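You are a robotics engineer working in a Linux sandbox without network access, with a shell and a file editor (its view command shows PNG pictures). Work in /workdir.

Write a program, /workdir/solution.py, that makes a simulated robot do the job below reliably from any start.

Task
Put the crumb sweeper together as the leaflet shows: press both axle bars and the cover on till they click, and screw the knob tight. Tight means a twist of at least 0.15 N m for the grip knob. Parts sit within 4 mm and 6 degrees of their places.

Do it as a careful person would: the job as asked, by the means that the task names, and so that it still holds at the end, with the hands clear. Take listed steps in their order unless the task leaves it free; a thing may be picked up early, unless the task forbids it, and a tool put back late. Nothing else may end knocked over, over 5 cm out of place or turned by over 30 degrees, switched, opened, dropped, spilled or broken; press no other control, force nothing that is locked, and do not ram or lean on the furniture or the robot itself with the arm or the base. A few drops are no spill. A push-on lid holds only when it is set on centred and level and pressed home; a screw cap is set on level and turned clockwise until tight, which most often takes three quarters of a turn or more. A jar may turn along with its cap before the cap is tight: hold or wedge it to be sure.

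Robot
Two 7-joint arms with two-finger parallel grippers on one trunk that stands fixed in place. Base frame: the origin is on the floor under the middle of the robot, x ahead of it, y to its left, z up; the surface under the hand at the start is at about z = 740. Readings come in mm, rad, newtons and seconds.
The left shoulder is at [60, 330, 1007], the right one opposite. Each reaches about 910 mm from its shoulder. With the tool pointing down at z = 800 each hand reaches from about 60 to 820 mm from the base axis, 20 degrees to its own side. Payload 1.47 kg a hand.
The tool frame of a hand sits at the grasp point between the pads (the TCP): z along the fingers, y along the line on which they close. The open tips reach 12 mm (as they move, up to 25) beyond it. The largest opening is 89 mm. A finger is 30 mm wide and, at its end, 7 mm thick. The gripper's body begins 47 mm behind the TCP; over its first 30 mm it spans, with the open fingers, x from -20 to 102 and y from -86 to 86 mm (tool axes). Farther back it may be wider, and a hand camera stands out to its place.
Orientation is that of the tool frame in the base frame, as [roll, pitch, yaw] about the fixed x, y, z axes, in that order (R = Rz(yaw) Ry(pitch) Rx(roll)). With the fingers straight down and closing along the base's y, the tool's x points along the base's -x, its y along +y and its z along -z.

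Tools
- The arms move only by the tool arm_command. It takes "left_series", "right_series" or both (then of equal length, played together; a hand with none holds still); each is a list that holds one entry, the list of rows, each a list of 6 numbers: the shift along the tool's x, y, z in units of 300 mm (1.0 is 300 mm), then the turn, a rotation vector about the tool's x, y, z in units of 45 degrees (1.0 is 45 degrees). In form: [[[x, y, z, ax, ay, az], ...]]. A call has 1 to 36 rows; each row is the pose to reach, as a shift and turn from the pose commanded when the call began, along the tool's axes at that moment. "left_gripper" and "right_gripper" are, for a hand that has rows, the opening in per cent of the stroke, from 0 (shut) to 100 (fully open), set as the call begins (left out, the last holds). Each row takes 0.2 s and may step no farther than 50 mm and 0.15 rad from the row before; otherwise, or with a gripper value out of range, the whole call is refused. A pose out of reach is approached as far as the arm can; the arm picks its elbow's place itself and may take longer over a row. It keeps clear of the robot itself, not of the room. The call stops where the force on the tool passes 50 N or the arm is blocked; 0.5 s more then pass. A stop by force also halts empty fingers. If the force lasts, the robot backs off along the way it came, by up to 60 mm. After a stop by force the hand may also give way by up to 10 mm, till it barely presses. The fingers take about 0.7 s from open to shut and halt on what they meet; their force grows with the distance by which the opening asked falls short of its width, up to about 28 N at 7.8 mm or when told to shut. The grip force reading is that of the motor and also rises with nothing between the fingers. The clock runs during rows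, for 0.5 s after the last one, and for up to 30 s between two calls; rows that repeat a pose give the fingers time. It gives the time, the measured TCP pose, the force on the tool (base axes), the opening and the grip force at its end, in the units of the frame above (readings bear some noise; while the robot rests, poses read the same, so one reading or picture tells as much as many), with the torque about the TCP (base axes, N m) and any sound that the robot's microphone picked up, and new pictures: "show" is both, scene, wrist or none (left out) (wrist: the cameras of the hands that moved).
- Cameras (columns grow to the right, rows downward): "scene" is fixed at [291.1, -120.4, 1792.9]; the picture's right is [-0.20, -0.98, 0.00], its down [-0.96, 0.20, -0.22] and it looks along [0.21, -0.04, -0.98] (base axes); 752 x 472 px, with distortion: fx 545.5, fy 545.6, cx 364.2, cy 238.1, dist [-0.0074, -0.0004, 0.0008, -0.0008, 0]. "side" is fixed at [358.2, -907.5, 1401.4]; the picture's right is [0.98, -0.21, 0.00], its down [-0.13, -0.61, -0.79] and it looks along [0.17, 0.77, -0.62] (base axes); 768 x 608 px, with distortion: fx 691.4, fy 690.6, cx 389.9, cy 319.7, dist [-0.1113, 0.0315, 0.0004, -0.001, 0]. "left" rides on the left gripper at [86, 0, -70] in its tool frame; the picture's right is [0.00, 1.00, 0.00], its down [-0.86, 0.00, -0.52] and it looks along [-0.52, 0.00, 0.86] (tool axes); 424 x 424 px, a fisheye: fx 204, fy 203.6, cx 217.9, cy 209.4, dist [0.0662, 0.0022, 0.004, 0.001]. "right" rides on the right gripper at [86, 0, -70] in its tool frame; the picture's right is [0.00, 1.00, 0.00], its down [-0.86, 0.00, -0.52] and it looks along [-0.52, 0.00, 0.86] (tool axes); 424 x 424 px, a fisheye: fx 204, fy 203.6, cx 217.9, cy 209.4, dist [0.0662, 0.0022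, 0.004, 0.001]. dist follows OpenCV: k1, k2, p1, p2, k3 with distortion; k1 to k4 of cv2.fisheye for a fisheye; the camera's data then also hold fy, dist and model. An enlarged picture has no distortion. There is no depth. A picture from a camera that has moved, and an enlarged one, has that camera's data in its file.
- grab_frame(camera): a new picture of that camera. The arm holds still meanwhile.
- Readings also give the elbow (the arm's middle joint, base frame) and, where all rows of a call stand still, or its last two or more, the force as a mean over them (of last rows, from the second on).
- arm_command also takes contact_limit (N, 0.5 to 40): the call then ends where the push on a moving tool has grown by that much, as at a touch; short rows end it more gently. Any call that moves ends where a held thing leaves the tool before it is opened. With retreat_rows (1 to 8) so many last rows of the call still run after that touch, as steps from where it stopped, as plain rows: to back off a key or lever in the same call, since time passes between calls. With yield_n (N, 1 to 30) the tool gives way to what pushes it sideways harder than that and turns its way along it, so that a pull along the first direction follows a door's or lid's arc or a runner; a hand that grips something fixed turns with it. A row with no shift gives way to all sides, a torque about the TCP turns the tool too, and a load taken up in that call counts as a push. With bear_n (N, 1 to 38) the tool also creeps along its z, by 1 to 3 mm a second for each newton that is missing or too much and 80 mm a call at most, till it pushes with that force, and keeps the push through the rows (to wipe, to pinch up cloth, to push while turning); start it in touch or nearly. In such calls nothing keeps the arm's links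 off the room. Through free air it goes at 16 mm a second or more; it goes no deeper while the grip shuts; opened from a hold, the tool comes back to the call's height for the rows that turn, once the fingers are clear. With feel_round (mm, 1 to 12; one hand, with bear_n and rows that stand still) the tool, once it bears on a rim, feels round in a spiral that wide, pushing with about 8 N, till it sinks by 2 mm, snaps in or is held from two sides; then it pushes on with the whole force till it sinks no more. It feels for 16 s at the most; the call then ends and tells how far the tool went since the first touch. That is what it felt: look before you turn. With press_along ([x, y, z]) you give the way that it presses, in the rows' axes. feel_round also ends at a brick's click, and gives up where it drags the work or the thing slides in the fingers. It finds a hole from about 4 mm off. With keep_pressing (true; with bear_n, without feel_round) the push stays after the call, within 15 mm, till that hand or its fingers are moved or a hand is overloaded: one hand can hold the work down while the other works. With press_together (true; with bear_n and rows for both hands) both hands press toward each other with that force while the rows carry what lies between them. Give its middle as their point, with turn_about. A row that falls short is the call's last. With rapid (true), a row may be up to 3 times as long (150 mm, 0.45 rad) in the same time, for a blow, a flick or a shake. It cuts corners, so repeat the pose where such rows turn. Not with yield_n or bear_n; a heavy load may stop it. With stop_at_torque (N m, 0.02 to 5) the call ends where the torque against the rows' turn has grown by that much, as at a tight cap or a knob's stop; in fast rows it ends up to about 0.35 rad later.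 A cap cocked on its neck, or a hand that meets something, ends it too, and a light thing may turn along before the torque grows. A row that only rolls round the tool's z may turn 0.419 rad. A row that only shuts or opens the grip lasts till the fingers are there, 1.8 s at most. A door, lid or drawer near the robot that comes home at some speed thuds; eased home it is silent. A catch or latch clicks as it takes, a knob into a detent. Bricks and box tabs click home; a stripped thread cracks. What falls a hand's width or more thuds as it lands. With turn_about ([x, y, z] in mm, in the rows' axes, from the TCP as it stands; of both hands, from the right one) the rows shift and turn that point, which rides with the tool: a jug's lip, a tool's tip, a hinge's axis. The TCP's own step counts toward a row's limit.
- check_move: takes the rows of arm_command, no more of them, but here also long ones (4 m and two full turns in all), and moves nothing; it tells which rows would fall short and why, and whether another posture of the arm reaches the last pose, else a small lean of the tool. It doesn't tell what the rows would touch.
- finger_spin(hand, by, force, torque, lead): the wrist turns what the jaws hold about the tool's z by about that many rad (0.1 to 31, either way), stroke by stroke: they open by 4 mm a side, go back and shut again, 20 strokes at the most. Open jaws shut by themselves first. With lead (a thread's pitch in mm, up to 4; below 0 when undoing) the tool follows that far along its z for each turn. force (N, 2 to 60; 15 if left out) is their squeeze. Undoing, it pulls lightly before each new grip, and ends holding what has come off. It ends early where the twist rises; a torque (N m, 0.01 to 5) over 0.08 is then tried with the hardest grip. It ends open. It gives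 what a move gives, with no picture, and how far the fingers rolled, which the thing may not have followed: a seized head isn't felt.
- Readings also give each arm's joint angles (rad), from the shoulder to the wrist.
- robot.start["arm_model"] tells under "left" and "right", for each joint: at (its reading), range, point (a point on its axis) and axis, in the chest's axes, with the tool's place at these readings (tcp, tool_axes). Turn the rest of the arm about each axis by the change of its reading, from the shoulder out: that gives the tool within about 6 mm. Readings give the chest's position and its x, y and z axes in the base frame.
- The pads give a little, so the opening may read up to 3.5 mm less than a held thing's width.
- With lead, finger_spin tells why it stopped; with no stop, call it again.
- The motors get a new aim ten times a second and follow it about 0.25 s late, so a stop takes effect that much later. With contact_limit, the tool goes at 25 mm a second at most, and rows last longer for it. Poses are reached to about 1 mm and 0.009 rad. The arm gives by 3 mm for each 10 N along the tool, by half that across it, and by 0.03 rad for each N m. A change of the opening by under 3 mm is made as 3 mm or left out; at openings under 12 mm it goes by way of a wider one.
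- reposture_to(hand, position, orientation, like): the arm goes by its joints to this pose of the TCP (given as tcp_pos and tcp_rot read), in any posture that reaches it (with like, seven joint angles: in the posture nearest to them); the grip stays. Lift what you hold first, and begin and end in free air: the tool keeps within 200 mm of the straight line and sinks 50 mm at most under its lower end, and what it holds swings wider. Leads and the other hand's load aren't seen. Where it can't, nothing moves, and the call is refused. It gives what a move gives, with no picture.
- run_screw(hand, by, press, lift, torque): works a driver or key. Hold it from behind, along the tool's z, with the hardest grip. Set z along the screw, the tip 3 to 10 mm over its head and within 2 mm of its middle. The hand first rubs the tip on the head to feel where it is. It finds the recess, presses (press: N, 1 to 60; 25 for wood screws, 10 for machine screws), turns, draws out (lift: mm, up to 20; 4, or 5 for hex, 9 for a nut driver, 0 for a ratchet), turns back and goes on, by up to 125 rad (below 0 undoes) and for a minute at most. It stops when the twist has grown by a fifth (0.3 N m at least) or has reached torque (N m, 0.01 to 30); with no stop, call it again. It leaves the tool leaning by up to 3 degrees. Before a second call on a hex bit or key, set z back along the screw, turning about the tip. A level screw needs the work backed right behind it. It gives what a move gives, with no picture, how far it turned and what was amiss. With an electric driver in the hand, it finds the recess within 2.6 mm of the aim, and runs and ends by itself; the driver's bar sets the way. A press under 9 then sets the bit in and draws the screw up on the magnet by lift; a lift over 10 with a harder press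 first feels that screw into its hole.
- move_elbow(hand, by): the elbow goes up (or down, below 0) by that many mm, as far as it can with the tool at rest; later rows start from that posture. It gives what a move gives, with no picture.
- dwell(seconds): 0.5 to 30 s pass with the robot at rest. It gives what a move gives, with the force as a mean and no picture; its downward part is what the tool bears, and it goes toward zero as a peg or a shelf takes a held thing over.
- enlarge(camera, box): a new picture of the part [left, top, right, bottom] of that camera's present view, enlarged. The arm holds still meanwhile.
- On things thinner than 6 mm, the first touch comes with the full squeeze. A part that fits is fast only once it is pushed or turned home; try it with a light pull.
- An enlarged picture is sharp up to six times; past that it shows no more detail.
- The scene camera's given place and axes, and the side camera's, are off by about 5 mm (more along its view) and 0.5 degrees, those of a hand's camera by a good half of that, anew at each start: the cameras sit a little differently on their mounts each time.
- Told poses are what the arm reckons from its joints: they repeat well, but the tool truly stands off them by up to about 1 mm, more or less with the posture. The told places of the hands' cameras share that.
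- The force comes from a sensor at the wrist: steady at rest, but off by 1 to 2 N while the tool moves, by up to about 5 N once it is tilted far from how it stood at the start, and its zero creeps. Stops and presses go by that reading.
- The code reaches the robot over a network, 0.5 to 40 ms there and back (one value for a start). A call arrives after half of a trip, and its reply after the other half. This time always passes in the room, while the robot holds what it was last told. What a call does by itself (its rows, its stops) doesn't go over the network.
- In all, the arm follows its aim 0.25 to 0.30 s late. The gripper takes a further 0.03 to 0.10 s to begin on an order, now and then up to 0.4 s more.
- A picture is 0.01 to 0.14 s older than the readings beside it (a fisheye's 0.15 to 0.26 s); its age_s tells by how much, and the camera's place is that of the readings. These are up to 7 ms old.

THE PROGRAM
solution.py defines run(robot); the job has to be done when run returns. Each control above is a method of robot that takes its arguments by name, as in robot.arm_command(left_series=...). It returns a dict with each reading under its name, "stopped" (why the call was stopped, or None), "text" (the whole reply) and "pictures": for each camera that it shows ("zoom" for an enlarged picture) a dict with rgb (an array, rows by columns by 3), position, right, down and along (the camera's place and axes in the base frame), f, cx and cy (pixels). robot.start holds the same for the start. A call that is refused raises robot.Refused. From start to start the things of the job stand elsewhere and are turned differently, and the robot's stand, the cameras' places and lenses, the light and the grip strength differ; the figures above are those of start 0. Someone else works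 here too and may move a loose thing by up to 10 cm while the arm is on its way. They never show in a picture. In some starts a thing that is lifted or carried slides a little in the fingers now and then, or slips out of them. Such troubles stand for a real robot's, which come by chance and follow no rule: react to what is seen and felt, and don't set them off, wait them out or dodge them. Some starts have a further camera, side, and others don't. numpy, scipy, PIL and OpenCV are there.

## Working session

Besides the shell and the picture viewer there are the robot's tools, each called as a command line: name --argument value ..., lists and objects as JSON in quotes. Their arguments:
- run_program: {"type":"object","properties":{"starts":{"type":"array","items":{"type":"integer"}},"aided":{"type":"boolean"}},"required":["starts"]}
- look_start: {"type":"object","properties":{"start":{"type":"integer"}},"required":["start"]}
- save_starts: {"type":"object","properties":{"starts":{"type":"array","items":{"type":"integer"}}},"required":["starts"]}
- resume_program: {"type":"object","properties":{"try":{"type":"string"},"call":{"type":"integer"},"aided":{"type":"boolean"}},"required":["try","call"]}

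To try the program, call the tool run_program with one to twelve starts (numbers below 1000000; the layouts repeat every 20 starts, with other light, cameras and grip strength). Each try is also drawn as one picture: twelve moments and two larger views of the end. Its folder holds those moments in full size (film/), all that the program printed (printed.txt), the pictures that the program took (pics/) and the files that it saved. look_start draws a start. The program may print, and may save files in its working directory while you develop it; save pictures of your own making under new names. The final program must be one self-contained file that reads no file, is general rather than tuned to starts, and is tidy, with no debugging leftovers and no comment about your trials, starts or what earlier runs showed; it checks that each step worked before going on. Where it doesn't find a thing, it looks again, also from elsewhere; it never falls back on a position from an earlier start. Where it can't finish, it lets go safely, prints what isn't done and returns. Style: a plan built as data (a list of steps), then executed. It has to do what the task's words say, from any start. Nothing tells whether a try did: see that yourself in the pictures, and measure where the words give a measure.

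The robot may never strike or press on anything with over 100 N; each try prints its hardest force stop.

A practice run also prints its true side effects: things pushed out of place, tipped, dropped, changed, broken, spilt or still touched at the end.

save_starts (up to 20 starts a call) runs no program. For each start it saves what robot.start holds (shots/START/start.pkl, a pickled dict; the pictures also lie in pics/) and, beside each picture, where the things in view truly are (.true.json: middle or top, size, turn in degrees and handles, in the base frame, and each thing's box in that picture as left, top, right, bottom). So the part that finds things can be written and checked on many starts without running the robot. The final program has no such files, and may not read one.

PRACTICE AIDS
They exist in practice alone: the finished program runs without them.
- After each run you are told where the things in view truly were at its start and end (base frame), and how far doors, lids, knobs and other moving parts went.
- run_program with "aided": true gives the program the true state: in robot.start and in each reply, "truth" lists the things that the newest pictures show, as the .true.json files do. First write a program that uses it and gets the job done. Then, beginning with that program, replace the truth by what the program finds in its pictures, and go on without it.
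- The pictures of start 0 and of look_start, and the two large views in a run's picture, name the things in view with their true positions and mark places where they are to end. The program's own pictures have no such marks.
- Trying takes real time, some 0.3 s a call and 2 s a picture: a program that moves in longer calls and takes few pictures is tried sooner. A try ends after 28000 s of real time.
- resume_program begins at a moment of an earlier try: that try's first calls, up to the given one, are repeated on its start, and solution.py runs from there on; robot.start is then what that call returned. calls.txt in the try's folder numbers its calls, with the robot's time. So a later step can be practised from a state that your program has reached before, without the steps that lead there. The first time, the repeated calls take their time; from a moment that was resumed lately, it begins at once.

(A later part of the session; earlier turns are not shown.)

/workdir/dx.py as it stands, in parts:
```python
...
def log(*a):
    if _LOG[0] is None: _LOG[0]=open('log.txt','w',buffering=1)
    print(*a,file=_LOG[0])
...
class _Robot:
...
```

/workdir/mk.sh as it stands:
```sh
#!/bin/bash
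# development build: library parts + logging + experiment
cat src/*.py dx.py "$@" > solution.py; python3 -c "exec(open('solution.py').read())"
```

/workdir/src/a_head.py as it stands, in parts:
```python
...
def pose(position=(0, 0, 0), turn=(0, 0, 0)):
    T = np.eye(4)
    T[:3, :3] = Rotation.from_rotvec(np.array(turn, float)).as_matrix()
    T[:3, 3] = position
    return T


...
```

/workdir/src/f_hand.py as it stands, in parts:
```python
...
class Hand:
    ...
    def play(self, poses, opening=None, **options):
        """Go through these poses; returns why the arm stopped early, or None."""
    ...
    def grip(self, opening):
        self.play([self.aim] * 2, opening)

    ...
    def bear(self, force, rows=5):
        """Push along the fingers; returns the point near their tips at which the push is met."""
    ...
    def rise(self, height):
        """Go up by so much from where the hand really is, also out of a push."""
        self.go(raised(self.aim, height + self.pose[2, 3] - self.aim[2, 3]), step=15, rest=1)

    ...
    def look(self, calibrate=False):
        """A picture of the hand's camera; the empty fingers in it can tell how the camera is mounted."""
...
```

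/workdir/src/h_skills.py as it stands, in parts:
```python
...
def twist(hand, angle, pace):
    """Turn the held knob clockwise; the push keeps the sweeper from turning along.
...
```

run_program --starts '[100,102,103,104,105,106,107,108]'

```text
start 100: the program ran to its end; ended at 578 s after 391 calls; force stops 1, the hardest at 50 N; side effects: none; picture: runs/014_start100/film.png
truly, at the start (base frame, mm): sweeper chassis middle [493.0, -165.0, 754.0], turned -91.0 degrees; wheel axle middle [690.0, 103.0, 749.0], turned -71.0 degrees; brush roller middle [585.0, -147.0, 752.0], turned 24.0 degrees; crumb pan middle [665.0, -33.0, 752.0], turned 97.0 degrees; wheel axle middle [425.0, 76.0, 749.0], turned 136.0 degrees; brush roller middle [350.0, -64.0, 752.0], turned 148.0 degrees; crumb pan middle [471.0, -18.0, 752.0], turned 61.0 degrees; brush comb middle [436.0, 179.0, 751.0], turned 179.0 degrees; axle bar middle [397.0, -250.0, 745.0], turned -95.0 degrees; axle bar middle [673.0, -215.0, 745.0], turned -84.0 degrees; sweeper cover middle [571.0, -444.0, 762.0], turned 131.0 degrees; grip knob middle [332.0, -155.0, 757.0], turned 62.0 degrees
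truly, at the end (base frame, mm): sweeper chassis middle [491.0, -136.0, 754.0], turned -78.0 degrees; wheel axle middle [507.0, -211.0, 749.0], turned -78.0 degrees; brush roller middle [494.0, -154.0, 752.0], turned 102.0 degrees; crumb pan middle [501.0, -184.0, 755.0], turned 102.0 degrees; wheel axle middle [475.0, -60.0, 749.0], turned 101.0 degrees; brush roller middle [486.0, -117.0, 752.0], turned -78.0 degrees; crumb pan middle [481.0, -88.0, 755.0], turned 102.0 degrees; brush comb middle [491.0, -136.0, 758.0], turned 102.0 degrees; axle bar middle [450.0, -144.0, 765.0], turned -78.0 degrees; axle bar middle [531.0, -127.0, 765.0], turned 102.0 degrees; sweeper cover middle [491.0, -136.0, 778.0], turned 102.0 degrees; grip knob middle [491.0, -136.0, 806.0], turned 27.0 degrees; toothpick pot middle [380.0, 665.0, 770.0], turned -90.0 degrees; soy sauce cruet middle [420.0, 750.0, 783.0], turned -90.0 degrees; white dish middle [585.0, 595.0, 748.0], turned -90.0 degrees

start 102: the program ran to its end; ended at 602 s after 416 calls; force stops 0; side effects: none; picture: runs/014_start102/film.png
truly, at the start (base frame, mm): sweeper chassis middle [495.0, 13.0, 754.0], turned -88.0 degrees; wheel axle middle [615.0, -41.0, 749.0], turned -54.0 degrees; brush roller middle [349.0, 329.0, 752.0], turned -109.0 degrees; crumb pan middle [632.0, 275.0, 752.0], turned -97.0 degrees; wheel axle middle [353.0, 255.0, 749.0], turned -118.0 degrees; brush roller middle [632.0, 42.0, 752.0], turned 85.0 degrees; crumb pan middle [461.0, 224.0, 752.0], turned -24.0 degrees; brush comb middle [445.0, 320.0, 751.0], turned 159.0 degrees; axle bar middle [289.0, 39.0, 745.0], turned -82.0 degrees; axle bar middle [343.0, 35.0, 745.0], turned -96.0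 degrees; sweeper cover middle [498.0, -217.0, 762.0], turned 173.0 degrees; grip knob middle [323.0, -194.0, 757.0], turned -155.0 degrees
truly, at the end (base frame, mm): sweeper chassis middle [498.0, 22.0, 754.0], turned -80.0 degrees; wheel axle middle [511.0, -54.0, 749.0], turned 100.0 degrees; brush roller middle [494.0, 40.0, 752.0], turned -80.0 degrees; crumb pan middle [505.0, -26.0, 755.0], turned -80.0 degrees; wheel axle middle [485.0, 98.0, 749.0], turned -81.0 degrees; brush roller middle [500.0, 3.0, 752.0], turned -80.0 degrees; crumb pan middle [489.0, 71.0, 755.0], turned -80.0 degrees; brush comb middle [497.0, 22.0, 758.0], turned 100.0 degrees; axle bar middle [457.0, 15.0, 765.0], turned -80.0 degrees; axle bar middle [538.0, 29.0, 765.0], turned -80.0 degrees; sweeper cover middle [498.0, 22.0, 778.0], turned 100.0 degrees; grip knob middle [498.0, 22.0, 806.0], turned -137.0 degrees; tasting cup middle [355.0, -790.0, 757.0], turned -90.0 degrees; funnel lid middle [445.0, -800.0, 748.0], turned -90.0 degrees; toothpick pot middle [380.0, 865.0, 770.0], turned -90.0 degrees; tasting cup middle [355.0, -865.0, 757.0], turned -90.0 degrees

start 103: the program ran to its end; ended at 609 s after 419 calls; force stops 0; side effects: none; picture: runs/014_start103/film.png
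truly, at the start (base frame, mm): sweeper chassis middle [529.0, -31.0, 754.0], turned -23.0 degrees; wheel axle middle [444.0, 115.0, 749.0], turned -111.0 degrees; brush roller middle [406.0, 213.0, 752.0], turned 38.0 degrees; crumb pan middle [701.0, 230.0, 752.0], turned 83.0 degrees; wheel axle middle [553.0, 301.0, 749.0], turned 178.0 degrees; brush roller middle [733.0, 64.0, 752.0], turned -15.0 degrees; crumb pan middle [706.0, -66.0, 752.0], turned -164.0 degrees; brush comb middle [672.0, 74.0, 751.0], turned -168.0 degrees; axle bar middle [373.0, -215.0, 745.0], turned 91.0 degrees; axle bar middle [335.0, 85.0, 745.0], turned 96.0 degrees; sweeper cover middle [553.0, -375.0, 762.0], turned 69.0 degrees; grip knob middle [596.0, -194.0, 757.0], turned 94.0 degrees; leaflet middle [881.0, 33.0, 873.0], turned -90.0 degrees
truly, at the end (base frame, mm): sweeper chassis middle [545.0, -15.0, 754.0], turned -20.0 degrees; wheel axle middle [472.0, 11.0, 749.0], turned 160.0 degrees; brush roller middle [527.0, -9.0, 752.0], turned -20.0 degrees; crumb pan middle [498.0, 1.0, 755.0], turned -20.0 degrees; wheel axle middle [618.0, -40.0, 749.0], turned 160.0 degrees; brush roller middle [563.0, -22.0, 752.0], turned -20.0 degrees; crumb pan middle [591.0, -32.0, 755.0], turned 160.0 degrees; brush comb middle [545.0, -15.0, 758.0], turned 160.0 degrees; axle bar middle [559.0, 24.0, 765.0], turned -20.0 degrees; axle bar middle [531.0, -53.0, 765.0], turned -20.0 degrees; sweeper cover middle [545.0, -15.0, 778.0], turned 160.0 degrees; grip knob middle [545.0, -15.0, 806.0], turned 123.0 degrees; tasting cup middle [405.0, -840.0, 757.0], turned -90.0 degrees; white dish middle [635.0, 745.0, 748.0], turned -90.0 degrees
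grip knob: row 1 steps farther than a row can; nothing moved
grip knob: row 1 steps farther than a row can; nothing moved
grip knob: row 1 steps farther than a row can; nothing moved

start 104: the program ran to its end; ended at 685 s after 375 calls; force stops 0; side effects: none; picture: runs/014_start104/film.png
truly, at the start (base frame, mm): sweeper chassis middle [506.0, -28.0, 754.0], turned -111.0 degrees; wheel axle middle [482.0, 149.0, 749.0], turned -10.0 degrees; brush roller middle [370.0, -216.0, 752.0], turned 159.0 degrees; crumb pan middle [695.0, 201.0, 752.0], turned 34.0 degrees; wheel axle middle [385.0, 251.0, 749.0], turned -20.0 degrees; brush roller middle [557.0, 235.0, 752.0], turned 84.0 degrees; crumb pan middle [625.0, 126.0, 752.0], turned -17.0 degrees; brush comb middle [507.0, 356.0, 751.0], turned 50.0 degrees; axle bar middle [346.0, 13.0, 745.0], turned 93.0 degrees; axle bar middle [394.0, -20.0, 745.0], turned -81.0 degrees; sweeper cover middle [495.0, -358.0, 762.0], turned 102.0 degrees; grip knob middle [637.0, -88.0, 757.0], turned 135.0 degrees; leaflet middle [834.0, -68.0, 873.0], turned -91.0 degrees
truly, at the end (base frame, mm): sweeper chassis middle [510.0, -26.0, 754.0], turned -111.0 degrees; sweeper cover middle [511.0, -26.0, 779.0], turned 69.0 degrees; grip knob middle [637.0, -88.0, 757.0], turned 135.0 degrees; toothpick pot middle [430.0, 815.0, 770.0], turned -90.0 degrees; tasting cup middle [405.0, -840.0, 757.0], turned -90.0 degrees; white dish middle [635.0, 745.0, 748.0], turned -90.0 degrees
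wheel axle: the wheel axle is not where it was
comb: the comb is not where it was
cover: the cover does not click
cover: the chassis is not to be seen
cover: the chassis is not to be seen
cover: the chassis is not to be seen
cover: the chassis is not to be seen
cover: the chassis is not to be seen
cover: the chassis is not to be seen
Not done: lay_in cover, press_home cover, start_thread grip knob, tighten grip knob

start 105: the program ran to its end; ended at 580 s after 385 calls; force stops 0; side effects: none; picture: runs/014_start105/film.png
truly, at the start (base frame, mm): sweeper chassis middle [540.0, -150.0, 754.0], turned -90.0 degrees; wheel axle middle [425.0, -53.0, 749.0], turned -162.0 degrees; brush roller middle [412.0, -196.0, 752.0], turned -28.0 degrees; crumb pan middle [662.0, 58.0, 752.0], turned 103.0 degrees; wheel axle middle [616.0, 157.0, 749.0], turned -86.0 degrees; brush roller middle [368.0, 63.0, 752.0], turned 67.0 degrees; crumb pan middle [590.0, 36.0, 752.0], turned 6.0 degrees; brush comb middle [410.0, 176.0, 751.0], turned -127.0 degrees; axle bar middle [654.0, -145.0, 745.0], turned -108.0 degrees; axle bar middle [499.0, 77.0, 745.0], turned 102.0 degrees; sweeper cover middle [658.0, -438.0, 762.0], turned -92.0 degrees; grip knob middle [553.0, -412.0, 757.0], turned -174.0 degrees
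truly, at the end (base frame, mm): sweeper chassis middle [556.0, -142.0, 754.0], turned -86.0 degrees; wheel axle middle [561.0, -219.0, 749.0], turned 94.0 degrees; brush roller middle [555.0, -123.0, 752.0], turned -86.0 degrees; crumb pan middle [559.0, -191.0, 755.0], turned 93.0 degrees; wheel axle middle [552.0, -64.0, 749.0], turned -86.0 degrees; brush roller middle [557.0, -161.0, 752.0], turned 93.0 degrees; crumb pan middle [553.0, -92.0, 755.0], turned -86.0 degrees; brush comb middle [556.0, -142.0, 758.0], turned 94.0 degrees; axle bar middle [597.0, -139.0, 765.0], turned -87.0 degrees; axle bar middle [515.0, -144.0, 765.0], turned 94.0 degrees; sweeper cover middle [556.0, -142.0, 778.0], turned -86.0 degrees; grip knob middle [556.0, -142.0, 806.0], turned -168.0 degrees; toothpick pot middle [430.0, 715.0, 770.0], turned -90.0 degrees; soy sauce cruet middle [470.0, 800.0, 783.0], turned -90.0 degrees; white dish middle [635.0, 645.0, 748.0], turned -90.0 degrees; vinegar cruet middle [560.0, 795.0, 783.0], turned -90.0 degrees
wheel axle: the wheel axle is not in the fingers

start 106: the program ran to its end; ended at 546 s after 377 calls; force stops 0; side effects: none; picture: runs/014_start106/film.png
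truly, at the start (base frame, mm): sweeper chassis middle [381.0, -76.0, 754.0], turned 112.0 degrees; wheel axle middle [270.0, 214.0, 749.0], turned -67.0 degrees; brush roller middle [346.0, 143.0, 752.0], turned 88.0 degrees; crumb pan middle [628.0, -26.0, 752.0], turned 26.0 degrees; wheel axle middle [462.0, 139.0, 749.0], turned 82.0 degrees; brush roller middle [525.0, 37.0, 752.0], turned 137.0 degrees; crumb pan middle [431.0, 187.0, 752.0], turned -92.0 degrees; brush comb middle [456.0, 345.0, 751.0], turned 63.0 degrees; axle bar middle [368.0, 78.0, 745.0], turned -168.0 degrees; axle bar middle [275.0, -178.0, 745.0], turned -92.0 degrees; sweeper cover middle [538.0, -361.0, 762.0], turned 46.0 degrees; grip knob middle [387.0, -377.0, 757.0], turned -105.0 degrees; leaflet middle [789.0, -114.0, 873.0], turned -89.0 degrees
truly, at the end (base frame, mm): sweeper chassis middle [377.0, -71.0, 754.0], turned 120.0 degrees; wheel axle middle [339.0, -4.0, 749.0], turned -61.0 degrees; brush roller middle [387.0, -87.0, 752.0], turned 120.0 degrees; crumb pan middle [402.0, -113.0, 755.0], turned 120.0 degrees; wheel axle middle [416.0, -137.0, 749.0], turned 120.0 degrees; brush roller middle [368.0, -54.0, 752.0], turned 120.0 degrees; crumb pan middle [352.0, -28.0, 755.0], turned -60.0 degrees; brush comb middle [377.0, -71.0, 758.0], turned 120.0 degrees; axle bar middle [412.0, -50.0, 765.0], turned 120.0 degrees; axle bar middle [341.0, -91.0, 765.0], turned -61.0 degrees; sweeper cover middle [377.0, -71.0, 778.0], turned 120.0 degrees; grip knob middle [377.0, -71.0, 806.0], turned -72.0 degrees; white dish middle [535.0, 745.0, 748.0], turned -90.0 degrees; toothpick pot middle [330.0, 815.0, 770.0], turned -90.0 degrees; tasting cup middle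 [305.0, -840.0, 757.0], turned -90.0 degrees; funnel lid middle [395.0, -850.0, 748.0], turned -90.0 degrees

start 107: the program ran to its end; ended at 570 s after 404 calls; force stops 0; side effects: none; picture: runs/014_start107/film.png
truly, at the start (base frame, mm): sweeper chassis middle [510.0, 27.0, 754.0], turned 180.0 degrees; wheel axle middle [386.0, 189.0, 749.0], turned -126.0 degrees; brush roller middle [593.0, 123.0, 752.0], turned -90.0 degrees; crumb pan middle [690.0, 283.0, 752.0], turned -25.0 degrees; wheel axle middle [581.0, 251.0, 749.0], turned -52.0 degrees; brush roller middle [439.0, 368.0, 752.0], turned -141.0 degrees; crumb pan middle [571.0, -81.0, 752.0], turned 45.0 degrees; brush comb middle [566.0, 378.0, 751.0], turned 53.0 degrees; axle bar middle [377.0, -17.0, 745.0], turned -89.0 degrees; axle bar middle [319.0, 10.0, 745.0], turned -90.0 degrees; sweeper cover middle [589.0, -239.0, 762.0], turned 157.0 degrees; grip knob middle [340.0, -212.0, 757.0], turned 92.0 degrees; leaflet middle [835.0, 109.0, 873.0], turned -91.0 degrees
truly, at the end (base frame, mm): sweeper chassis middle [528.0, 38.0, 754.0], turned -176.0 degrees; wheel axle middle [605.0, 44.0, 749.0], turned -176.0 degrees; brush roller middle [547.0, 40.0, 752.0], turned -176.0 degrees; crumb pan middle [479.0, 35.0, 755.0], turned -176.0 degrees; wheel axle middle [450.0, 33.0, 749.0], turned -176.0 degrees; brush roller middle [509.0, 37.0, 752.0], turned -176.0 degrees; crumb pan middle [577.0, 42.0, 755.0], turned 3.0 degrees; brush comb middle [528.0, 38.0, 758.0], turned 4.0 degrees; axle bar middle [530.0, -3.0, 765.0], turned 4.0 degrees; axle bar middle [525.0, 79.0, 765.0], turned 4.0 degrees; sweeper cover middle [528.0, 38.0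, 778.0], turned -176.0 degrees; grip knob middle [528.0, 38.0, 806.0], turned 93.0 degrees; tasting cup middle [355.0, -790.0, 757.0], turned -90.0 degrees; funnel lid middle [445.0, -800.0, 748.0], turned -90.0 degrees; toothpick pot middle [380.0, 865.0, 770.0], turned -90.0 degrees; tasting cup middle [355.0, -865.0, 757.0], turned -90.0 degrees
brush roller: the brush roller is not where it was
grip knob: row 1 steps farther than a row can; nothing moved
grip knob: row 1 steps farther than a row can; nothing moved
grip knob: row 1 steps farther than a row can; nothing moved

start 108: the program ran to its end; ended at 689 s after 478 calls; force stops 0; side effects: none; picture: runs/014_start108/film.png
truly, at the start (base frame, mm): sweeper chassis middle [552.0, -123.0, 754.0], turned -93.0 degrees; wheel axle middle [391.0, 29.0, 749.0], turned 166.0 degrees; brush roller middle [677.0, -208.0, 752.0], turned -139.0 degrees; crumb pan middle [700.0, -67.0, 752.0], turned 106.0 degrees; wheel axle middle [413.0, 141.0, 749.0], turned -67.0 degrees; brush roller middle [569.0, 171.0, 752.0], turned -80.0 degrees; crumb pan middle [736.0, 51.0, 752.0], turned 14.0 degrees; brush comb middle [658.0, 35.0, 751.0], turned -133.0 degrees; axle bar middle [377.0, -118.0, 745.0], turned -120.0 degrees; axle bar middle [453.0, -181.0, 745.0], turned 91.0 degrees; sweeper cover middle [531.0, -412.0, 762.0], turned -80.0 degrees; grip knob middle [361.0, -249.0, 757.0], turned -5.0 degrees
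truly, at the end (base frame, mm): sweeper chassis middle [560.0, -105.0, 754.0], turned -86.0 degrees; wheel axle middle [555.0, -28.0, 749.0], turned 94.0 degrees; brush roller middle [558.0, -86.0, 752.0], turned -86.0 degrees; crumb pan middle [557.0, -56.0, 755.0], turned 93.0 degrees; wheel axle middle [565.0, -182.0, 749.0], turned -86.0 degrees; brush roller middle [560.0, -124.0, 752.0], turned -86.0 degrees; crumb pan middle [562.0, -154.0, 755.0], turned 94.0 degrees; brush comb middle [559.0, -105.0, 758.0], turned -87.0 degrees; axle bar middle [519.0, -108.0, 765.0], turned -86.0 degrees; axle bar middle [601.0, -103.0, 765.0], turned 93.0 degrees; sweeper cover middle [560.0, -105.0, 778.0], turned -86.0 degrees; grip knob middle [560.0, -105.0, 806.0], turned 47.0 degrees; toothpick pot middle [430.0, 765.0, 770.0], turned -90.0 degrees; white dish middle [635.0, 695.0, 748.0], turned -90.0 degrees; soy sauce cruet middle [470.0, 850.0, 783.0], turned -90.0 degrees
comb: the comb is not where it was
crumb pan: the crumb pan does not go into its place
grip knob: row 1 steps farther than a row can; nothing moved
grip knob: row 1 steps farther than a row can; nothing moved
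```

```bash
cd /workdir; grep -n "STOP.*\(passed\|50\|blocked\)" runs/014_start100/log.txt | cut -c1-400; echo; grep -n -B12 -A3 "SETBACK.*fingers" runs/014_start105/log.txt | cut -c1-330; echo; awk '/PICK cover/{f=1} f' runs/014_start104/log.txt | cut -c1-230 | sed -n '18,50p'
```

```text
416:#251 360s bear<_bear<press_home r [500.50 -153.30 798.60] yaw -0.57 tilt 0.15 F [ 0.1 -0.2 -0.2] T [ 0.04 -0.01  0.  ] o 40.0 q7 0.68 heard: snap stops so far: 1, the hardest at 50 N STOP row 8 (the force on the tool passed its limit at 50 N (the readings are from after the stop); the commanded pose is now the measured one

47-      fit sight [424.53 -52.46 748.97] yaw 107.78 tilt 0.01 sup 0.94 n 156
48-#28 65s pick<pick<fetch r [423.20 -52.60 790.40] yaw 107.72 tilt 0.09 F [0.3 0.  0.2] T [0.   0.05 0.01] o 27.7 q7 -1.21
49-#29 pic right look<sight<pick
50-      fit sight [424.48 -52.42 748.95] yaw 107.80 tilt 0.01 sup 0.95 n 177
51-#30 66s pick<pick<fetch r [423.40 -52.50 786.90] yaw 107.72 tilt 0.09 F [0.1 0.1 0.1] T [-0.02  0.03  0.01] o 27.7 q7 -1.21
52-#31 68s lower<pick<pick r [423.40 -52.10 769.80] yaw 107.72 tilt 0.09 F [0.2 0.  0.2] T [0.   0.03 0.01] o 27.7 q7 -1.20
53-#32 69s grip<pick<pick r [423.40 -52.10 769.70] yaw 107.72 tilt 0.03 F [0.2 0.  0.2] T [0.   0.03 0.01] o 9.5 q7 -1.20
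54-#33 70s pick<pick<fetch r [423.40 -52.20 789.60] yaw 107.72 tilt 0.03 F [ 0.1  0.2 -0.3] T [-0.02  0.03  0.  ] o 9.5 q7 -1.21
55-#34 pic right look<pick<pick
56-      fit measure_held [-0.76 -0.02 -0.13] yaw -0.04 tilt 0.00 sup 0.90 n 104
57-      fit measure_held [-1.28 -0.02 -0.97] yaw -0.05 tilt 0.03 sup 0.90 n 103
58-#35 72s travel<convey<put_in r [473.00 -125.70 819.80] yaw 62.91 tilt 0.27 F [0.2 0.4 0.1] T [-0.06  0.03  0.01] o 0.0 q7 -0.66 STOP row 7 (the held thing left the tool; the commanded pose is now the measured one
59:SETBACK the wheel axle is not in the fingers
60-#36 73s rise<free_hand<run r [472.40 -126.10 849.90] yaw 63.03 tilt 0.19 F [ 0.3  0.  -0.1] T [0.   0.04 0.01] o 0.0 q7 -0.65
61-#37 78s travel<survey<_survey r [379.40 -520.30 999.70] yaw -60.22 tilt 0.15 F [0.2 0.3 0. ] T [-0.05  0.03 -0.01] o 0.0 q7 0.64
62-#38 pic scene survey<_survey<fetch

      fit measure_held [0.04 0.30 0.96] yaw -0.00 tilt 0.04 sup 0.70 n 432
      fit measure_held [0.04 -1.47 1.98] yaw -0.02 tilt 16.71 sup 0.65 n 416
      fit measure_sweeper [509.96 -25.92 740.44] yaw 68.80 tilt 0.04 sup 0.73 n 519
#258 364s put_in<lay_in<run r [510.10 -25.20 841.70] yaw -21.03 tilt 0.09 F [-0.3  0.3 -0.3] T [-0.03 -0.04  0.01] o 33.8 q7 0.90
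#259 365s put_in<lay_in<run r [508.70 -25.50 818.10] yaw -21.03 tilt 0.03 F [-0.4 -0.1 -0.5] T [ 0.02 -0.04  0.01] o 33.8 q7 0.89
#260 pic right look<measure<put_in
      fit measure_held [0.06 0.00 0.92] yaw -0.02 tilt 0.02 sup 0.69 n 433
      fit measure_held [0.07 -1.46 3.17] yaw -0.05 tilt 16.64 sup 0.50 n 311
      fit measure_sweeper [509.98 -25.81 740.29] yaw 68.99 tilt 0.00 sup 0.76 n 305
#261 367s settle<put_in<lay_in r [509.50 -25.70 818.10] yaw -21.03 tilt 0.03 F [-0.4 -0.1 -0.6] T [ 0.02 -0.04  0.  ] o 33.8 q7 0.89
#262 370s lower<put_in<lay_in r [509.50 -25.50 800.90] yaw -21.03 tilt 0.24 F [0.4 0.3 0. ] T [ 0.08 -0.05 -0.01] o 33.8 q7 0.89 STOP row 10 
#263 371s bear<_bear<put_in r [510.10 -25.00 800.70] yaw -21.08 tilt 0.34 F [0.2 0.  3.3] T [ 0.07 -0.04  0.  ] o 33.8 q7 0.89
      BEAR cover [0.98 0.09 16.70] yaw 179.91 tilt 0.36 contact [ 1.02 -1.13]
#264 372s rise<release<lay_in r [509.90 -25.50 800.80] yaw -21.03 tilt 0.34 F [-0.1  0.7  2.6] T [ 0.11 -0.08  0.01] o 33.8 q7 0.88
#265 373s grip<release<lay_in r [509.60 -25.60 799.80] yaw -21.03 tilt 0.24 F [-0.7 -0.6  1.2] T [-0.04 -0.01  0.02] o 38.0 q7 0.88
#266 375s rise<release<lay_in r [509.60 -25.70 834.60] yaw -21.03 tilt 0.34 F [-0.5  0.  -0.2] T [ 0.01 -0.04  0.  ] o 38.0 q7 0.90
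#267 pic right look<seen_in_seat<lay_in
      fit measure_sweeper [508.48 -30.90 740.36] yaw 69.01 tilt 0.01 sup 1.00 n 97
      fit seen_in_seat [6.50 -0.34 16.57] yaw 0.01 tilt 0.28 sup 0.78 n 431
      AGREE 1.00
#268 376s hover<press_home<run r [508.10 -31.20 817.00] yaw -21.03 tilt 0.34 F [-0.3  0.   0.1] T [ 0.01 -0.02  0.01] o 40.7 q7 0.88
#269 378s press_home<run<run r [509.80 -27.60 811.10] yaw -20.68 tilt 1.08 F [-0.7  1.7  7.3] T [ 0.17 -0.08  0.02] o 39.5 q7 0.88
#270 380s lower<press_home<run r [510.70 -26.30 810.30] yaw -20.91 tilt 1.20 F [-0.9 -0.6  2.4] T [ 0.02 -0.04  0.01] o 39.1 q7 0.88 STOP row 4 (
#271 381s bear<_bear<press_home r [511.10 -25.00 809.80] yaw -20.91 tilt 1.33 F [-1.2 -0.6  5.2] T [0.03 0.   0.02] o 39.9 q7 0.88
#272 383s rise<press_home<run r [510.50 -26.00 845.50] yaw -20.91 tilt 1.16 F [-0.3  0.   0.3] T [ 0.   -0.01  0.01] o 38.8 q7 0.89
SETBACK the cover does not click
#273 384s rise<free_hand<run r [510.90 -25.70 876.40] yaw -20.91 tilt 1.21 F [-0.5  0.2 -0.1] T [-0.03 -0.04  0.01] o 38.8 q7 0.90
#274 388s travel<survey<_survey r [379.90 -520.30 1000.90] yaw -60.10 tilt 0.15 F [-0.3  0.3  0. ] T [-0.04 -0.03  0.01] o 38.8 q7 0.77
#275 pic scene survey<_survey<fetch
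#276 pic side survey<_survey<fetch
#277 398s travel<survey<_survey l [429.60 219.90 958.40] yaw 89.78 tilt 0.11 F [0.4 0.6 0.5] T [-0.1   0.07  0.01] o 39.9 q7 1.81
#278 pic left look<survey<_survey
#279 404s travel<use<survey l [379.90 520.70 999.00] yaw 60.10 tilt 0.12 F [0.3 0.2 0.7] T [-0.04  0.04  0.01] o 39.9 q7 0.64
```

```bash
cd /workdir; awk '/PICK grip knob/{f=1} f' runs/014_start100/log.txt | grep "twist\|fit measure_sweeper\|knob_height " | grep -v "bear<" | sed 's/<tighten<run//; s/ T \[/ T[/; s/the commanded pose.*//' | cut -c1-170 | tail -52; grep -h "fit measure_sweeper" runs/014_start100/log.txt | awk 'NR%3==1' | cut -c26-80 | head -14
```

```text
      fit measure_sweeper [499.82 -153.14 739.39] yaw 89.17 tilt 0.04 sup 0.79 n 324
      fit measure_sweeper [499.81 -153.08 739.45] yaw 89.28 tilt 0.02 sup 0.81 n 416
#271 386s twist<start_thread<run r [501.20 -152.30 835.50] yaw -86.40 tilt 0.15 F [-3.6 -1.8 13.9] T[-0.02  0.27  0.03] o 43.7 q7 2.03 stops so far: 1, the hardest at 50 
      fit measure_sweeper [499.86 -151.68 739.38] yaw 89.05 tilt 0.10 sup 0.89 n 218
      fit knob_height [-0.21 -0.02 55.21] yaw 0.00 tilt 0.18 sup 0.85 n 99
#283 405s twist r [502.20 -151.20 834.40] yaw -29.39 tilt 0.18 F [-4.3 -3.  16.9] T[-0.04  0.13  0.02] o 43.7 q7 1.05 stops so far: 1, the hardest at 50 N
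      fit measure_sweeper [498.72 -151.17 739.46] yaw 89.53 tilt 0.09 sup 0.78 n 332
      fit knob_height [-0.32 -0.18 54.41] yaw -0.00 tilt 0.34 sup 0.85 n 108
#292 421s twist r [502.30 -151.20 834.20] yaw -29.39 tilt 0.41 F [ 0.7 -2.1 14.4] T[-0.29  0.21  0.03] o 43.2 q7 1.03 stops so far: 1, the hardest at 50 N
      fit measure_sweeper [497.57 -149.99 739.70] yaw 90.72 tilt 0.10 sup 0.77 n 330
      fit knob_height [-0.31 -0.23 53.89] yaw -0.00 tilt 0.37 sup 0.81 n 109
#301 436s twist r [501.40 -149.80 832.30] yaw -29.62 tilt 0.29 F [ 0.4 -2.5 14.7] T[-0.09  0.32  0.03] o 42.8 q7 1.02 stops so far: 1, the hardest at 50 N
      fit measure_sweeper [495.98 -148.90 739.64] yaw 90.93 tilt 0.07 sup 0.75 n 332
      fit knob_height [-0.24 -0.25 53.21] yaw -0.00 tilt 0.33 sup 0.86 n 110
#310 450s twist r [499.80 -149.90 831.90] yaw -29.11 tilt 0.25 F [ 0.4 -4.2 16.1] T[-0.14  0.21  0.04] o 43.2 q7 0.99 stops so far: 1, the hardest at 50 N
      fit measure_sweeper [493.29 -147.29 739.79] yaw 91.42 tilt 0.06 sup 0.78 n 330
      fit knob_height [-0.24 -0.23 52.60] yaw -0.00 tilt 0.33 sup 0.85 n 108
#320 466s twist r [497.10 -147.10 831.50] yaw -28.30 tilt 0.40 F [-0.7 -2.7 16.3] T[-0.16  0.18  0.03] o 43.7 q7 0.97 stops so far: 1, the hardest at 50 N
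      fit measure_sweeper [492.19 -144.91 739.67] yaw 91.45 tilt 0.08 sup 0.76 n 335
      fit knob_height [-0.30 -0.21 51.94] yaw -0.00 tilt 0.35 sup 0.81 n 110
#330 481s twist r [496.20 -145.00 831.00] yaw -28.59 tilt 0.41 F [ 0.8 -4.3 15.6] T[-0.38  0.25  0.02] o 43.7 q7 0.96 stops so far: 1, the hardest at 50 N
      fit measure_sweeper [490.39 -142.76 739.70] yaw 92.80 tilt 0.08 sup 0.79 n 335
      fit knob_height [-0.29 -0.22 51.23] yaw -0.00 tilt 0.35 sup 0.82 n 110
#339 496s twist r [494.00 -143.10 831.50] yaw -28.30 tilt 0.58 F [-1.  -2.9 16.5] T[-0.16  0.2   0.02] o 43.9 q7 0.95 stops so far: 1, the hardest at 50 N
      fit measure_sweeper [488.79 -141.79 739.54] yaw 93.29 tilt 0.07 sup 0.79 n 331
      fit knob_height [-0.32 -0.15 50.57] yaw -0.00 tilt 0.32 sup 0.73 n 106
#348 511s twist r [493.20 -142.20 829.60] yaw -28.02 tilt 0.40 F [-1.1 -5.1 17.8] T[-0.27  0.01  0.03] o 43.9 q7 0.93 stops so far: 1, the hardest at 50 N
      fit measure_sweeper [486.95 -139.18 739.48] yaw 93.41 tilt 0.06 sup 0.76 n 333
      fit knob_height [-0.33 -0.15 49.94] yaw -0.00 tilt 0.34 sup 0.66 n 109
#357 525s twist r [490.30 -139.80 828.30] yaw -27.39 tilt 0.40 F [-0.3 -2.2 15.7] T[-0.19  0.19  0.03] o 43.9 q7 0.92 stops so far: 1, the hardest at 50 N
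      fit measure_sweeper [485.83 -138.81 739.73] yaw 93.62 tilt 0.08 sup 0.75 n 340
      fit knob_height [-0.20 -0.17 49.51] yaw -0.00 tilt 0.30 sup 0.69 n 110
#366 540s twist r [489.60 -138.50 828.90] yaw -27.62 tilt 0.52 F [-0.8 -2.1 14.8] T[-0.36  0.19  0.04] o 43.7 q7 0.92 stops so far: 1, the hardest at 50 N
      fit measure_sweeper [485.68 -137.72 739.77] yaw 94.62 tilt 0.08 sup 0.79 n 335
      fit knob_height [-0.26 -0.10 48.84] yaw -0.00 tilt 0.28 sup 0.66 n 107
#375 554s twist r [489.40 -138.00 827.40] yaw -27.39 tilt 0.66 F [ 1.2 -2.5 15.5] T[-0.37  0.18  0.04] o 43.7 q7 0.91 stops so far: 1, the hardest at 50 N
      fit measure_sweeper [484.12 -136.52 739.60] yaw 95.36 tilt 0.09 sup 0.81 n 339
      fit knob_height [-0.29 -0.11 48.19] yaw -0.00 tilt 0.33 sup 0.64 n 107
#384 568s twist r [487.60 -135.90 828.00] yaw 41.31 tilt 0.35 F [-0.6 -0.4  0.5] T[ 0.01 -0.02 -0.07] o 43.2 q7 -0.26 stops so far: 1, the hardest at 50 N STOP row 15 the
#386 570s twist r [490.60 -134.80 827.90] yaw 40.74 tilt 0.74 F [-0.1 -1.   0.6] T[ 0.03  0.03 -0.01] o 43.2 q7 -0.25 stops so far: 1, the hardest at 50 N STOP row 3 (the
      fit measure_sweeper [489.13 -135.52 739.37] yaw 101.75 tilt 0.06 sup 0.72 n 304
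      fit knob_height [-0.10 -0.18 47.68] yaw -0.00 tilt 0.20 sup 0.85 n 75
 [491.56 -164.34 739.79] yaw 88.89 tilt 0.01 sup 0.81 n
 [492.57 -164.99 739.35] yaw 89.26 tilt 0.11 sup 0.81 n
 [493.09 -164.07 740.07] yaw 89.28 tilt 0.16 sup 0.84 n
 [492.32 -164.46 739.91] yaw 89.14 tilt 0.08 sup 0.81 n
 [492.62 -162.35 740.01] yaw 89.12 tilt 0.04 sup 0.81 n
 [492.64 -161.99 739.97] yaw 89.30 tilt 0.04 sup 0.85 n
 [492.53 -162.06 739.89] yaw 89.26 tilt 0.02 sup 0.85 n
 [492.47 -161.92 740.04] yaw 89.07 tilt 0.02 sup 0.82 n
 [493.21 -163.18 739.73] yaw 89.17 tilt 0.06 sup 0.78 n
 [495.13 -162.28 739.61] yaw 89.15 tilt 0.03 sup 0.83 n
 [495.44 -159.45 739.56] yaw 89.32 tilt 0.01 sup 0.77 n
 [499.82 -153.14 739.39] yaw 89.17 tilt 0.04 sup 0.79 n
 [498.72 -151.17 739.46] yaw 89.53 tilt 0.09 sup 0.78 n
 [493.29 -147.29 739.79] yaw 91.42 tilt 0.06 sup 0.78 n
```

```bash
cd /workdir; grep -B7 "REFUSED" runs/014_start103/log.txt | cut -c1-200 | head -9; echo; for s in 104 108; do grep -B5 -A4 "SETBACK the comb is not" runs/014_start$s/log.txt | cut -c1-200; done; grep -B3 "SETBACK the \(wheel\|brush\).*not where" runs/014_start10[47]/log.txt | cut -c1-200; grep "BEAR crumb\|PICK crumb" runs/014_start108/log.txt
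```

```text
#333 484s twist<tighten<run r [536.90 -20.40 831.70] yaw -18.51 tilt 0.27 F [-3.4 -1.5 16.4] T [-0.07  0.09  0.03] o 43.5 q7 0.98
#334 484s rise<tighten<run r [535.40 -21.80 832.00] yaw -18.74 tilt 0.19 F [0.4 1.1 3.7] T [ 0.04 -0.16  0.04] o 43.5 q7 0.98
#335 486s grip<tighten<run r [535.40 -21.70 832.00] yaw -18.74 tilt 0.19 F [-0.2 -0.3 -0.3] T [ 0.05 -0.03  0.01] o 55.2 q7 0.98
#336 pic right look<knob_height<tighten
      fit measure_sweeper [535.35 -21.66 739.68] yaw 155.99 tilt 0.01 sup 0.84 n 238
      fit knob_height [-0.31 0.02 52.06] yaw -0.00 tilt 0.26 sup 0.85 n 109
#337 487s tighten<run<run r [534.80 -22.10 830.00] yaw -18.68 tilt 0.19 F [-0.3 -0.1 -0.1] T [ 0.02 -0.04  0.02] o 55.2 q7 0.98
REFUSED arm_command row 1 steps farther than a row can; nothing moved
--

#95 pic left look<sight<pick
      fit sight [507.01 356.15 740.05] yaw -40.88 tilt 0.00 sup 0.94 n 203
#96 155s pick<pick<fetch l [506.90 355.50 795.60] yaw -40.91 tilt 0.09 F [-0.2  0.2  0.1] T [-0.04 -0.05  0.01] o 25.1 q7 -0.90
#97 pic left look<sight<pick
      fit sight [507.13 356.32 740.07] yaw -40.55 tilt 0.00 sup 0.56 n 211
SETBACK the comb is not where it was
#98 158s rise<free_hand<run l [506.80 355.20 825.50] yaw -40.91 tilt 0.09 F [0.2 0.5 0. ] T [-0.08  0.02  0.01] o 25.1 q7 -0.86
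== PICK comb left lean 0
#99 159s travel<pick<pick l [507.00 356.10 829.60] yaw -40.51 tilt 0.12 F [-0.3  0.5  0.2] T [-0.07 -0.07  0.01] o 25.1 q7 -0.85
#100 pic left look<sight<pick
#90 pic left look<sight<pick
      fit sight [658.90 35.42 740.82] yaw -42.52 tilt 0.00 sup 0.95 n 174
#91 145s pick<pick<fetch l [658.10 34.90 796.60] yaw -42.69 tilt 0.15 F [0.1 0.4 0.1] T [-0.05  0.01 -0.01] o 25.7 q7 -0.15
#92 pic left look<sight<pick
      fit sight [659.25 35.53 740.83] yaw -42.74 tilt 0.00 sup 0.59 n 213
SETBACK the comb is not where it was
#93 148s rise<free_hand<run l [657.90 35.40 826.30] yaw -42.69 tilt 0.15 F [ 0.1  0.2 -0.3] T [-0.02  0.03 -0.01] o 25.7 q7 -0.16
== PICK comb left lean 0
#94 149s travel<pick<pick l [658.20 35.40 830.20] yaw -42.69 tilt 0.15 F [ 0.1  0.1 -0.1] T [-0.01  0.01  0.  ] o 25.7 q7 -0.16
#95 pic left look<sight<pick
runs/014_start104/log.txt-#6 34s pick<pick<fetch r [481.60 148.40 791.00] yaw 80.04 tilt 0.09 F [-0.2  0.   0.3] T [-0.01 -0.03  0.  ] o 27.7 q7 -0.33
runs/014_start104/log.txt-#7 pic right look<sight<pick
runs/014_start104/log.txt-      fit sight [482.60 142.95 749.00] yaw 80.87 tilt 0.00 sup 0.00 n 179
runs/014_start104/log.txt:SETBACK the wheel axle is not where it was
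--
runs/014_start107/log.txt-#70 115s pick<pick<fetch l [437.80 371.40 796.40] yaw -50.82 tilt 0.09 F [0.1 0.  0.1] T [0.01 0.02 0.  ] o 41.6 q7 -1.04
runs/014_start107/log.txt-#71 pic left look<sight<pick
runs/014_start107/log.txt-      fit sight [433.26 370.30 752.19] yaw -52.11 tilt 0.00 sup 0.07 n 215
runs/014_start107/log.txt:SETBACK the brush roller is not where it was
== PICK crumb pan right lean 0
      BEAR crumb pan [48.37 -0.66 2.80] yaw -90.02 tilt 0.32 contact [-10.12 -17.03]
== PICK crumb pan left lean 0.15
== PICK crumb pan right lean 0
      BEAR crumb pan [-47.53 -0.53 7.72] yaw -90.00 tilt 0.10 contact [-16.9   21.83]
      BEAR crumb pan [-47.65 -0.80 7.74] yaw -89.90 tilt 0.02 contact [ 3.17 17.44]
      BEAR crumb pan [-46.79 -0.73 7.24] yaw -90.21 tilt 0.46 contact [21.67 -0.41]
      BEAR crumb pan [-48.50 1.29 15.40] yaw -89.92 tilt 0.10 contact [87.93 62.76]
      BEAR crumb pan [-48.07 1.74 19.67] yaw -90.04 tilt 0.24 contact [-34.17  -7.41]
      BEAR crumb pan [-47.30 0.18 7.91] yaw -90.21 tilt 0.20 contact [-10.97   9.9 ]
== PICK crumb pan right lean 0
      BEAR crumb pan [-47.71 -0.76 8.04] yaw -90.01 tilt 0.09 contact [-28.19  11.3 ]
      BEAR crumb pan [-47.79 -1.29 9.47] yaw -89.87 tilt 0.02 contact [ 38.98 -58.68]
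      BEAR crumb pan [-46.87 -0.88 8.13] yaw -89.82 tilt 0.15 contact [-14.54   7.73]
      BEAR crumb pan [-49.06 0.62 3.25] yaw -90.28 tilt 0.20 contact [ 12.1  -21.93]
```

```bash
cd /workdir; for s in 102 103 105 106 107 108; do echo $s; awk '/PICK grip knob/{f=1} f' runs/014_start$s/log.txt | grep "fit measure_sweeper" | awk '{printf "%s ",$7}'; echo; done; tail -22 runs/014_start106/log.txt | cut -c1-190;  grep -h "press_home.*snap" runs/014_*/log.txt | sed 's/.* F /F /' | cut -c1-60 | head -30
```

```text
102
93.08 93.09 93.18 93.25 93.45 93.88 93.93 94.01 94.14 94.99 94.98 95.09 95.04 95.30 99.78 
103
155.85 155.76 155.91 156.09 156.25 156.26 156.32 155.99 156.00 155.51 155.85 155.98 155.66 155.99 156.61 156.76 157.31 160.40 
105
89.20 89.21 89.22 89.43 89.35 89.62 89.72 89.64 89.32 89.64 90.20 90.33 90.27 90.16 93.64 
106
113.41 112.93 113.17 113.21 113.52 114.08 113.90 114.71 115.22 115.16 115.21 115.24 115.25 115.94 119.63 
107
-0.99 -1.04 -1.33 -1.56 -1.31 -1.45 -1.49 -1.95 -1.39 -1.47 -1.22 -1.46 -0.91 -0.62 -0.68 -0.78 -0.34 3.47 
108
85.79 85.80 86.03 85.81 86.35 86.38 87.23 87.94 87.99 88.34 88.88 88.83 89.07 89.16 89.04 89.10 92.74 
#363 525s grip<tighten<run r [373.80 -73.40 829.90] yaw -12.49 tilt 0.30 F [-0.5  0.5  1.1] T [-0.07 -0.06 -0.01] o 55.2 q7 0.90
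#364 pic right look<knob_height<tighten
      fit measure_sweeper [372.41 -73.29 738.67] yaw 115.94 tilt 0.05 sup 0.88 n 325
      fit knob_height [-0.27 -0.10 48.21] yaw -0.00 tilt 0.25 sup 0.72 n 103
#365 526s tighten<run<run r [372.50 -72.50 827.30] yaw -12.49 tilt 0.19 F [-0.3  0.5  1.2] T [-0.07 -0.04  0.  ] o 55.2 q7 0.91
#366 528s tighten<run<run r [371.70 -73.70 827.50] yaw 165.70 tilt 0.18 F [-0.6  0.2  1. ] T [-0.04 -0.09 -0.01] o 55.2 q7 -2.20
#367 529s settle<tighten<run r [371.90 -73.50 827.60] yaw 165.53 tilt 0.23 F [-0.3  0.3  1. ] T [-0.05 -0.04  0.  ] o 55.2 q7 -2.20
#368 531s grip<tighten<run r [372.20 -73.40 827.80] yaw 165.41 tilt 0.31 F [-0.3  0.2  1.1] T [-0.06 -0.04 -0.01] o 43.5 q7 -2.19
#369 532s bear<_bear<twist r [374.20 -71.60 827.60] yaw 165.41 tilt 0.45 F [-3.5 -2.2 17.2] T [-0.24  0.09 -0.01] o 43.5 q7 -2.19
      BEAR grip knob [0.64 -2.63 48.39] yaw 49.48 tilt 0.48 contact [0.86 7.51]
#370 536s twist<tighten<run r [375.40 -71.30 827.40] yaw 56.49 tilt 0.45 F [-1.9 -0.7  2.9] T [ 0.02 -0.08  0.01] o 43.5 q7 -0.29 STOP row 14 the torque grew by the amount asked; the command
#371 537s bear<_bear<twist r [377.30 -70.00 827.20] yaw 56.38 tilt 0.71 F [-4.2 -2.4 17.6] T [-0.15  0.07  0.01] o 43.5 q7 -0.29
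      BEAR grip knob [0.82 -6.31 47.99] yaw -59.56 tilt 0.74 contact [-10.47   0.39]
#372 538s twist<tighten<run r [377.20 -70.30 827.30] yaw 55.41 tilt 0.72 F [-1.5 -0.6  2.6] T [-0.08 -0.06 -0.01] o 43.5 q7 -0.27 STOP row 3 (the torque grew by the amount asked; the command
#373 539s rise<tighten<run r [377.20 -70.20 827.30] yaw 55.52 tilt 0.76 F [-0.9 -0.6  1.6] T [-0.06 -0.07 -0.02] o 43.5 q7 -0.27
#374 540s grip<tighten<run r [377.20 -70.20 827.30] yaw 55.52 tilt 0.76 F [-0.6  0.3  1.3] T [-0.06 -0.08  0.  ] o 56.0 q7 -0.27
#375 541s rise<tighten<run r [377.40 -70.10 847.60] yaw 55.52 tilt 0.76 F [-0.2  0.8  1.1] T [-0.12 -0.02  0.  ] o 56.0 q7 -0.28
#376 pic right look<knob_height<tighten
      fit measure_sweeper [376.26 -71.21 739.90] yaw 119.63 tilt 0.04 sup 0.80 n 305
      fit knob_height [-0.03 -0.17 48.51] yaw -0.00 tilt 0.13 sup 0.76 n 92
#377 546s travel<use<run r [381.10 -519.50 999.70] yaw -60.05 tilt 0.19 F [-0.6  0.5  1.2] T [-0.08 -0.07  0.  ] o 56.0 q7 0.58
END real 961 s
F [-7.8 -3.8 29.6] T [-0.03  0.26 -0.01] o 0.0 q7 -0.92 hear
F [-7.6 -4.  28.4] T [0.05 0.19 0.  ] o 0.0 q7 -0.82 heard: 
F [ 0.1 -0.2 -0.2] T [ 0.04 -0.01  0.  ] o 40.0 q7 0.68 hear
F [-7.1  6.6 31.2] T [0.3  0.28 0.03] o 0.0 q7 -0.83 heard: 
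F [-5.7  4.3 28.7] T [ 0.3   0.2  -0.01] o 0.0 q7 -0.94 hear
F [-4.9 -2.8 30.3] T [-0.43  0.34  0.04] o 40.7 q7 0.33 hear
F [-7.4 -1.8 29.9] T [0.02 0.19 0.  ] o 0.0 q7 0.41 heard: s
F [-5.8 -4.6 29.3] T [0.05 0.33 0.03] o 0.0 q7 1.32 heard: s
F [-5.4 -5.3 30. ] T [-0.19  0.42 -0.01] o 38.4 q7 -0.20 hea
F [-4.9  4.2 29.7] T [0.19 0.12 0.01] o 0.0 q7 -1.23 heard: 
F [-5.2  4.1 30.3] T [0.17 0.14 0.02] o 0.0 q7 -1.26 heard: 
F [-6.9  7.7 30.3] T [0.3  0.09 0.03] o 0.0 q7 -0.56 heard: 
F [-7.5 -2.6 29. ] T [-0.17  0.3  -0.01] o 0.0 q7 -1.36 hear
F [-6.5 -1.8 33.4] T [-0.18  0.41  0.02] o 45.1 q7 0.13 hear
F [-2.6  4.5 29.1] T [0.43 0.27 0.  ] o 0.0 q7 -0.04 heard: 
F [-4.9  5.4 28.9] T [0.4  0.24 0.  ] o 0.0 q7 -0.18 heard: 
F [-5.1 -3.  29.9] T [-0.36  0.31  0.  ] o 39.2 q7 0.32 hear
F [-7.4  3.8 28.8] T [0.06 0.32 0.  ] o 0.0 q7 0.23 heard: s
F [-6.9  5.2 29. ] T [ 0.11  0.3  -0.02] o 0.0 q7 0.37 heard
F [-5.3 -4.9 30.5] T [-0.43  0.49  0.05] o 38.4 q7 -0.99 hea
F [-7.6 -3.4 29.9] T [-0.22  0.23 -0.03] o 0.0 q7 -1.15 hear
F [-7.  -2.6 29.2] T [-0.16  0.14  0.04] o 0.0 q7 -1.24 hear
F [-9.4 -2.8 31. ] T [-0.36  0.32  0.04] o 38.4 q7 0.30 hear
```

```bash
cd /workdir; cat > e4.py <<'EOF'

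def tr(robot,hand):
    v=hand.look()
    log('   TRUTH',[(t.get('name'),{k:t[k] for k in t if k in('centre','yaw')}) for t in robot.truth if 'knob' in t.get('name','') or 'cover' in t.get('name','')])
def run(robot):
    robot=_Robot(robot)
    hand=Hand(robot,'right')
    _B[0]=None
    class B: chassis=None; hands=[]; fitted=[]; loose=[]; leaflet=None
    _B[0]=B
    tr(robot,hand)
    twist(hand,3.1,0.15); tr(robot,hand)
    hand.bear(16,rows=4); tr(robot,hand)
    twist(hand,0.3,0.03); tr(robot,hand)
    hand.bear(20,rows=4)
    for k in range(12):
        s=hand.aim
        hand.play([s@pose(turn=(0,0,-0.0175))]*2,bear_n=20)
        hand.aim=s@pose(turn=(0,0,-0.0175))
        if k%4==3: tr(robot,hand)
    for k in range(16):
        s=hand.aim
        hand.play([s@pose(turn=(0,0,0.0175))]*2,bear_n=20)
        hand.aim=s@pose(turn=(0,0,0.0175))
        if k%4==3: tr(robot,hand)
    hand.rise(0); hand.grip(55); hand.rise(30)
EOF
./mk.sh e4.py
```

```text
(no output)
```

resume_program --try "014_start106" --call 368 --aided true

```text
start 106: the program ran to its end; ended at 572 s after 48 calls; force stops 0; side effects: none; picture: runs/015_start106/film.png
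truly, at the start (base frame, mm): sweeper chassis middle [381.0, -76.0, 754.0], turned 112.0 degrees; wheel axle middle [270.0, 214.0, 749.0], turned -67.0 degrees; brush roller middle [346.0, 143.0, 752.0], turned 88.0 degrees; crumb pan middle [628.0, -26.0, 752.0], turned 26.0 degrees; wheel axle middle [462.0, 139.0, 749.0], turned 82.0 degrees; brush roller middle [525.0, 37.0, 752.0], turned 137.0 degrees; crumb pan middle [431.0, 187.0, 752.0], turned -92.0 degrees; brush comb middle [456.0, 345.0, 751.0], turned 63.0 degrees; axle bar middle [368.0, 78.0, 745.0], turned -168.0 degrees; axle bar middle [275.0, -178.0, 745.0], turned -92.0 degrees; sweeper cover middle [538.0, -361.0, 762.0], turned 46.0 degrees; grip knob middle [387.0, -377.0, 757.0], turned -105.0 degrees; leaflet middle [789.0, -114.0, 873.0], turned -89.0 degrees
truly, at the end (base frame, mm): sweeper chassis middle [377.0, -71.0, 754.0], turned 119.0 degrees; wheel axle middle [339.0, -4.0, 749.0], turned -61.0 degrees; brush roller middle [386.0, -88.0, 752.0], turned 119.0 degrees; crumb pan middle [402.0, -114.0, 755.0], turned 119.0 degrees; wheel axle middle [415.0, -138.0, 749.0], turned 119.0 degrees; brush roller middle [368.0, -55.0, 752.0], turned 119.0 degrees; crumb pan middle [352.0, -28.0, 755.0], turned -61.0 degrees; brush comb middle [377.0, -71.0, 758.0], turned 119.0 degrees; axle bar middle [412.0, -51.0, 765.0], turned 119.0 degrees; axle bar middle [341.0, -91.0, 765.0], turned -61.0 degrees; sweeper cover middle [377.0, -71.0, 778.0], turned 119.0 degrees; grip knob middle [377.0, -71.0, 806.0], turned -75.0 degrees; white dish middle [535.0, 745.0, 748.0], turned -90.0 degrees; toothpick pot middle [330.0, 815.0, 770.0], turned -90.0 degrees; leaflet middle [789.0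, -114.0, 873.0], turned -89.0 degrees; soy sauce cruet middle [370.0, 900.0, 783.0], turned -90.0 degrees
```

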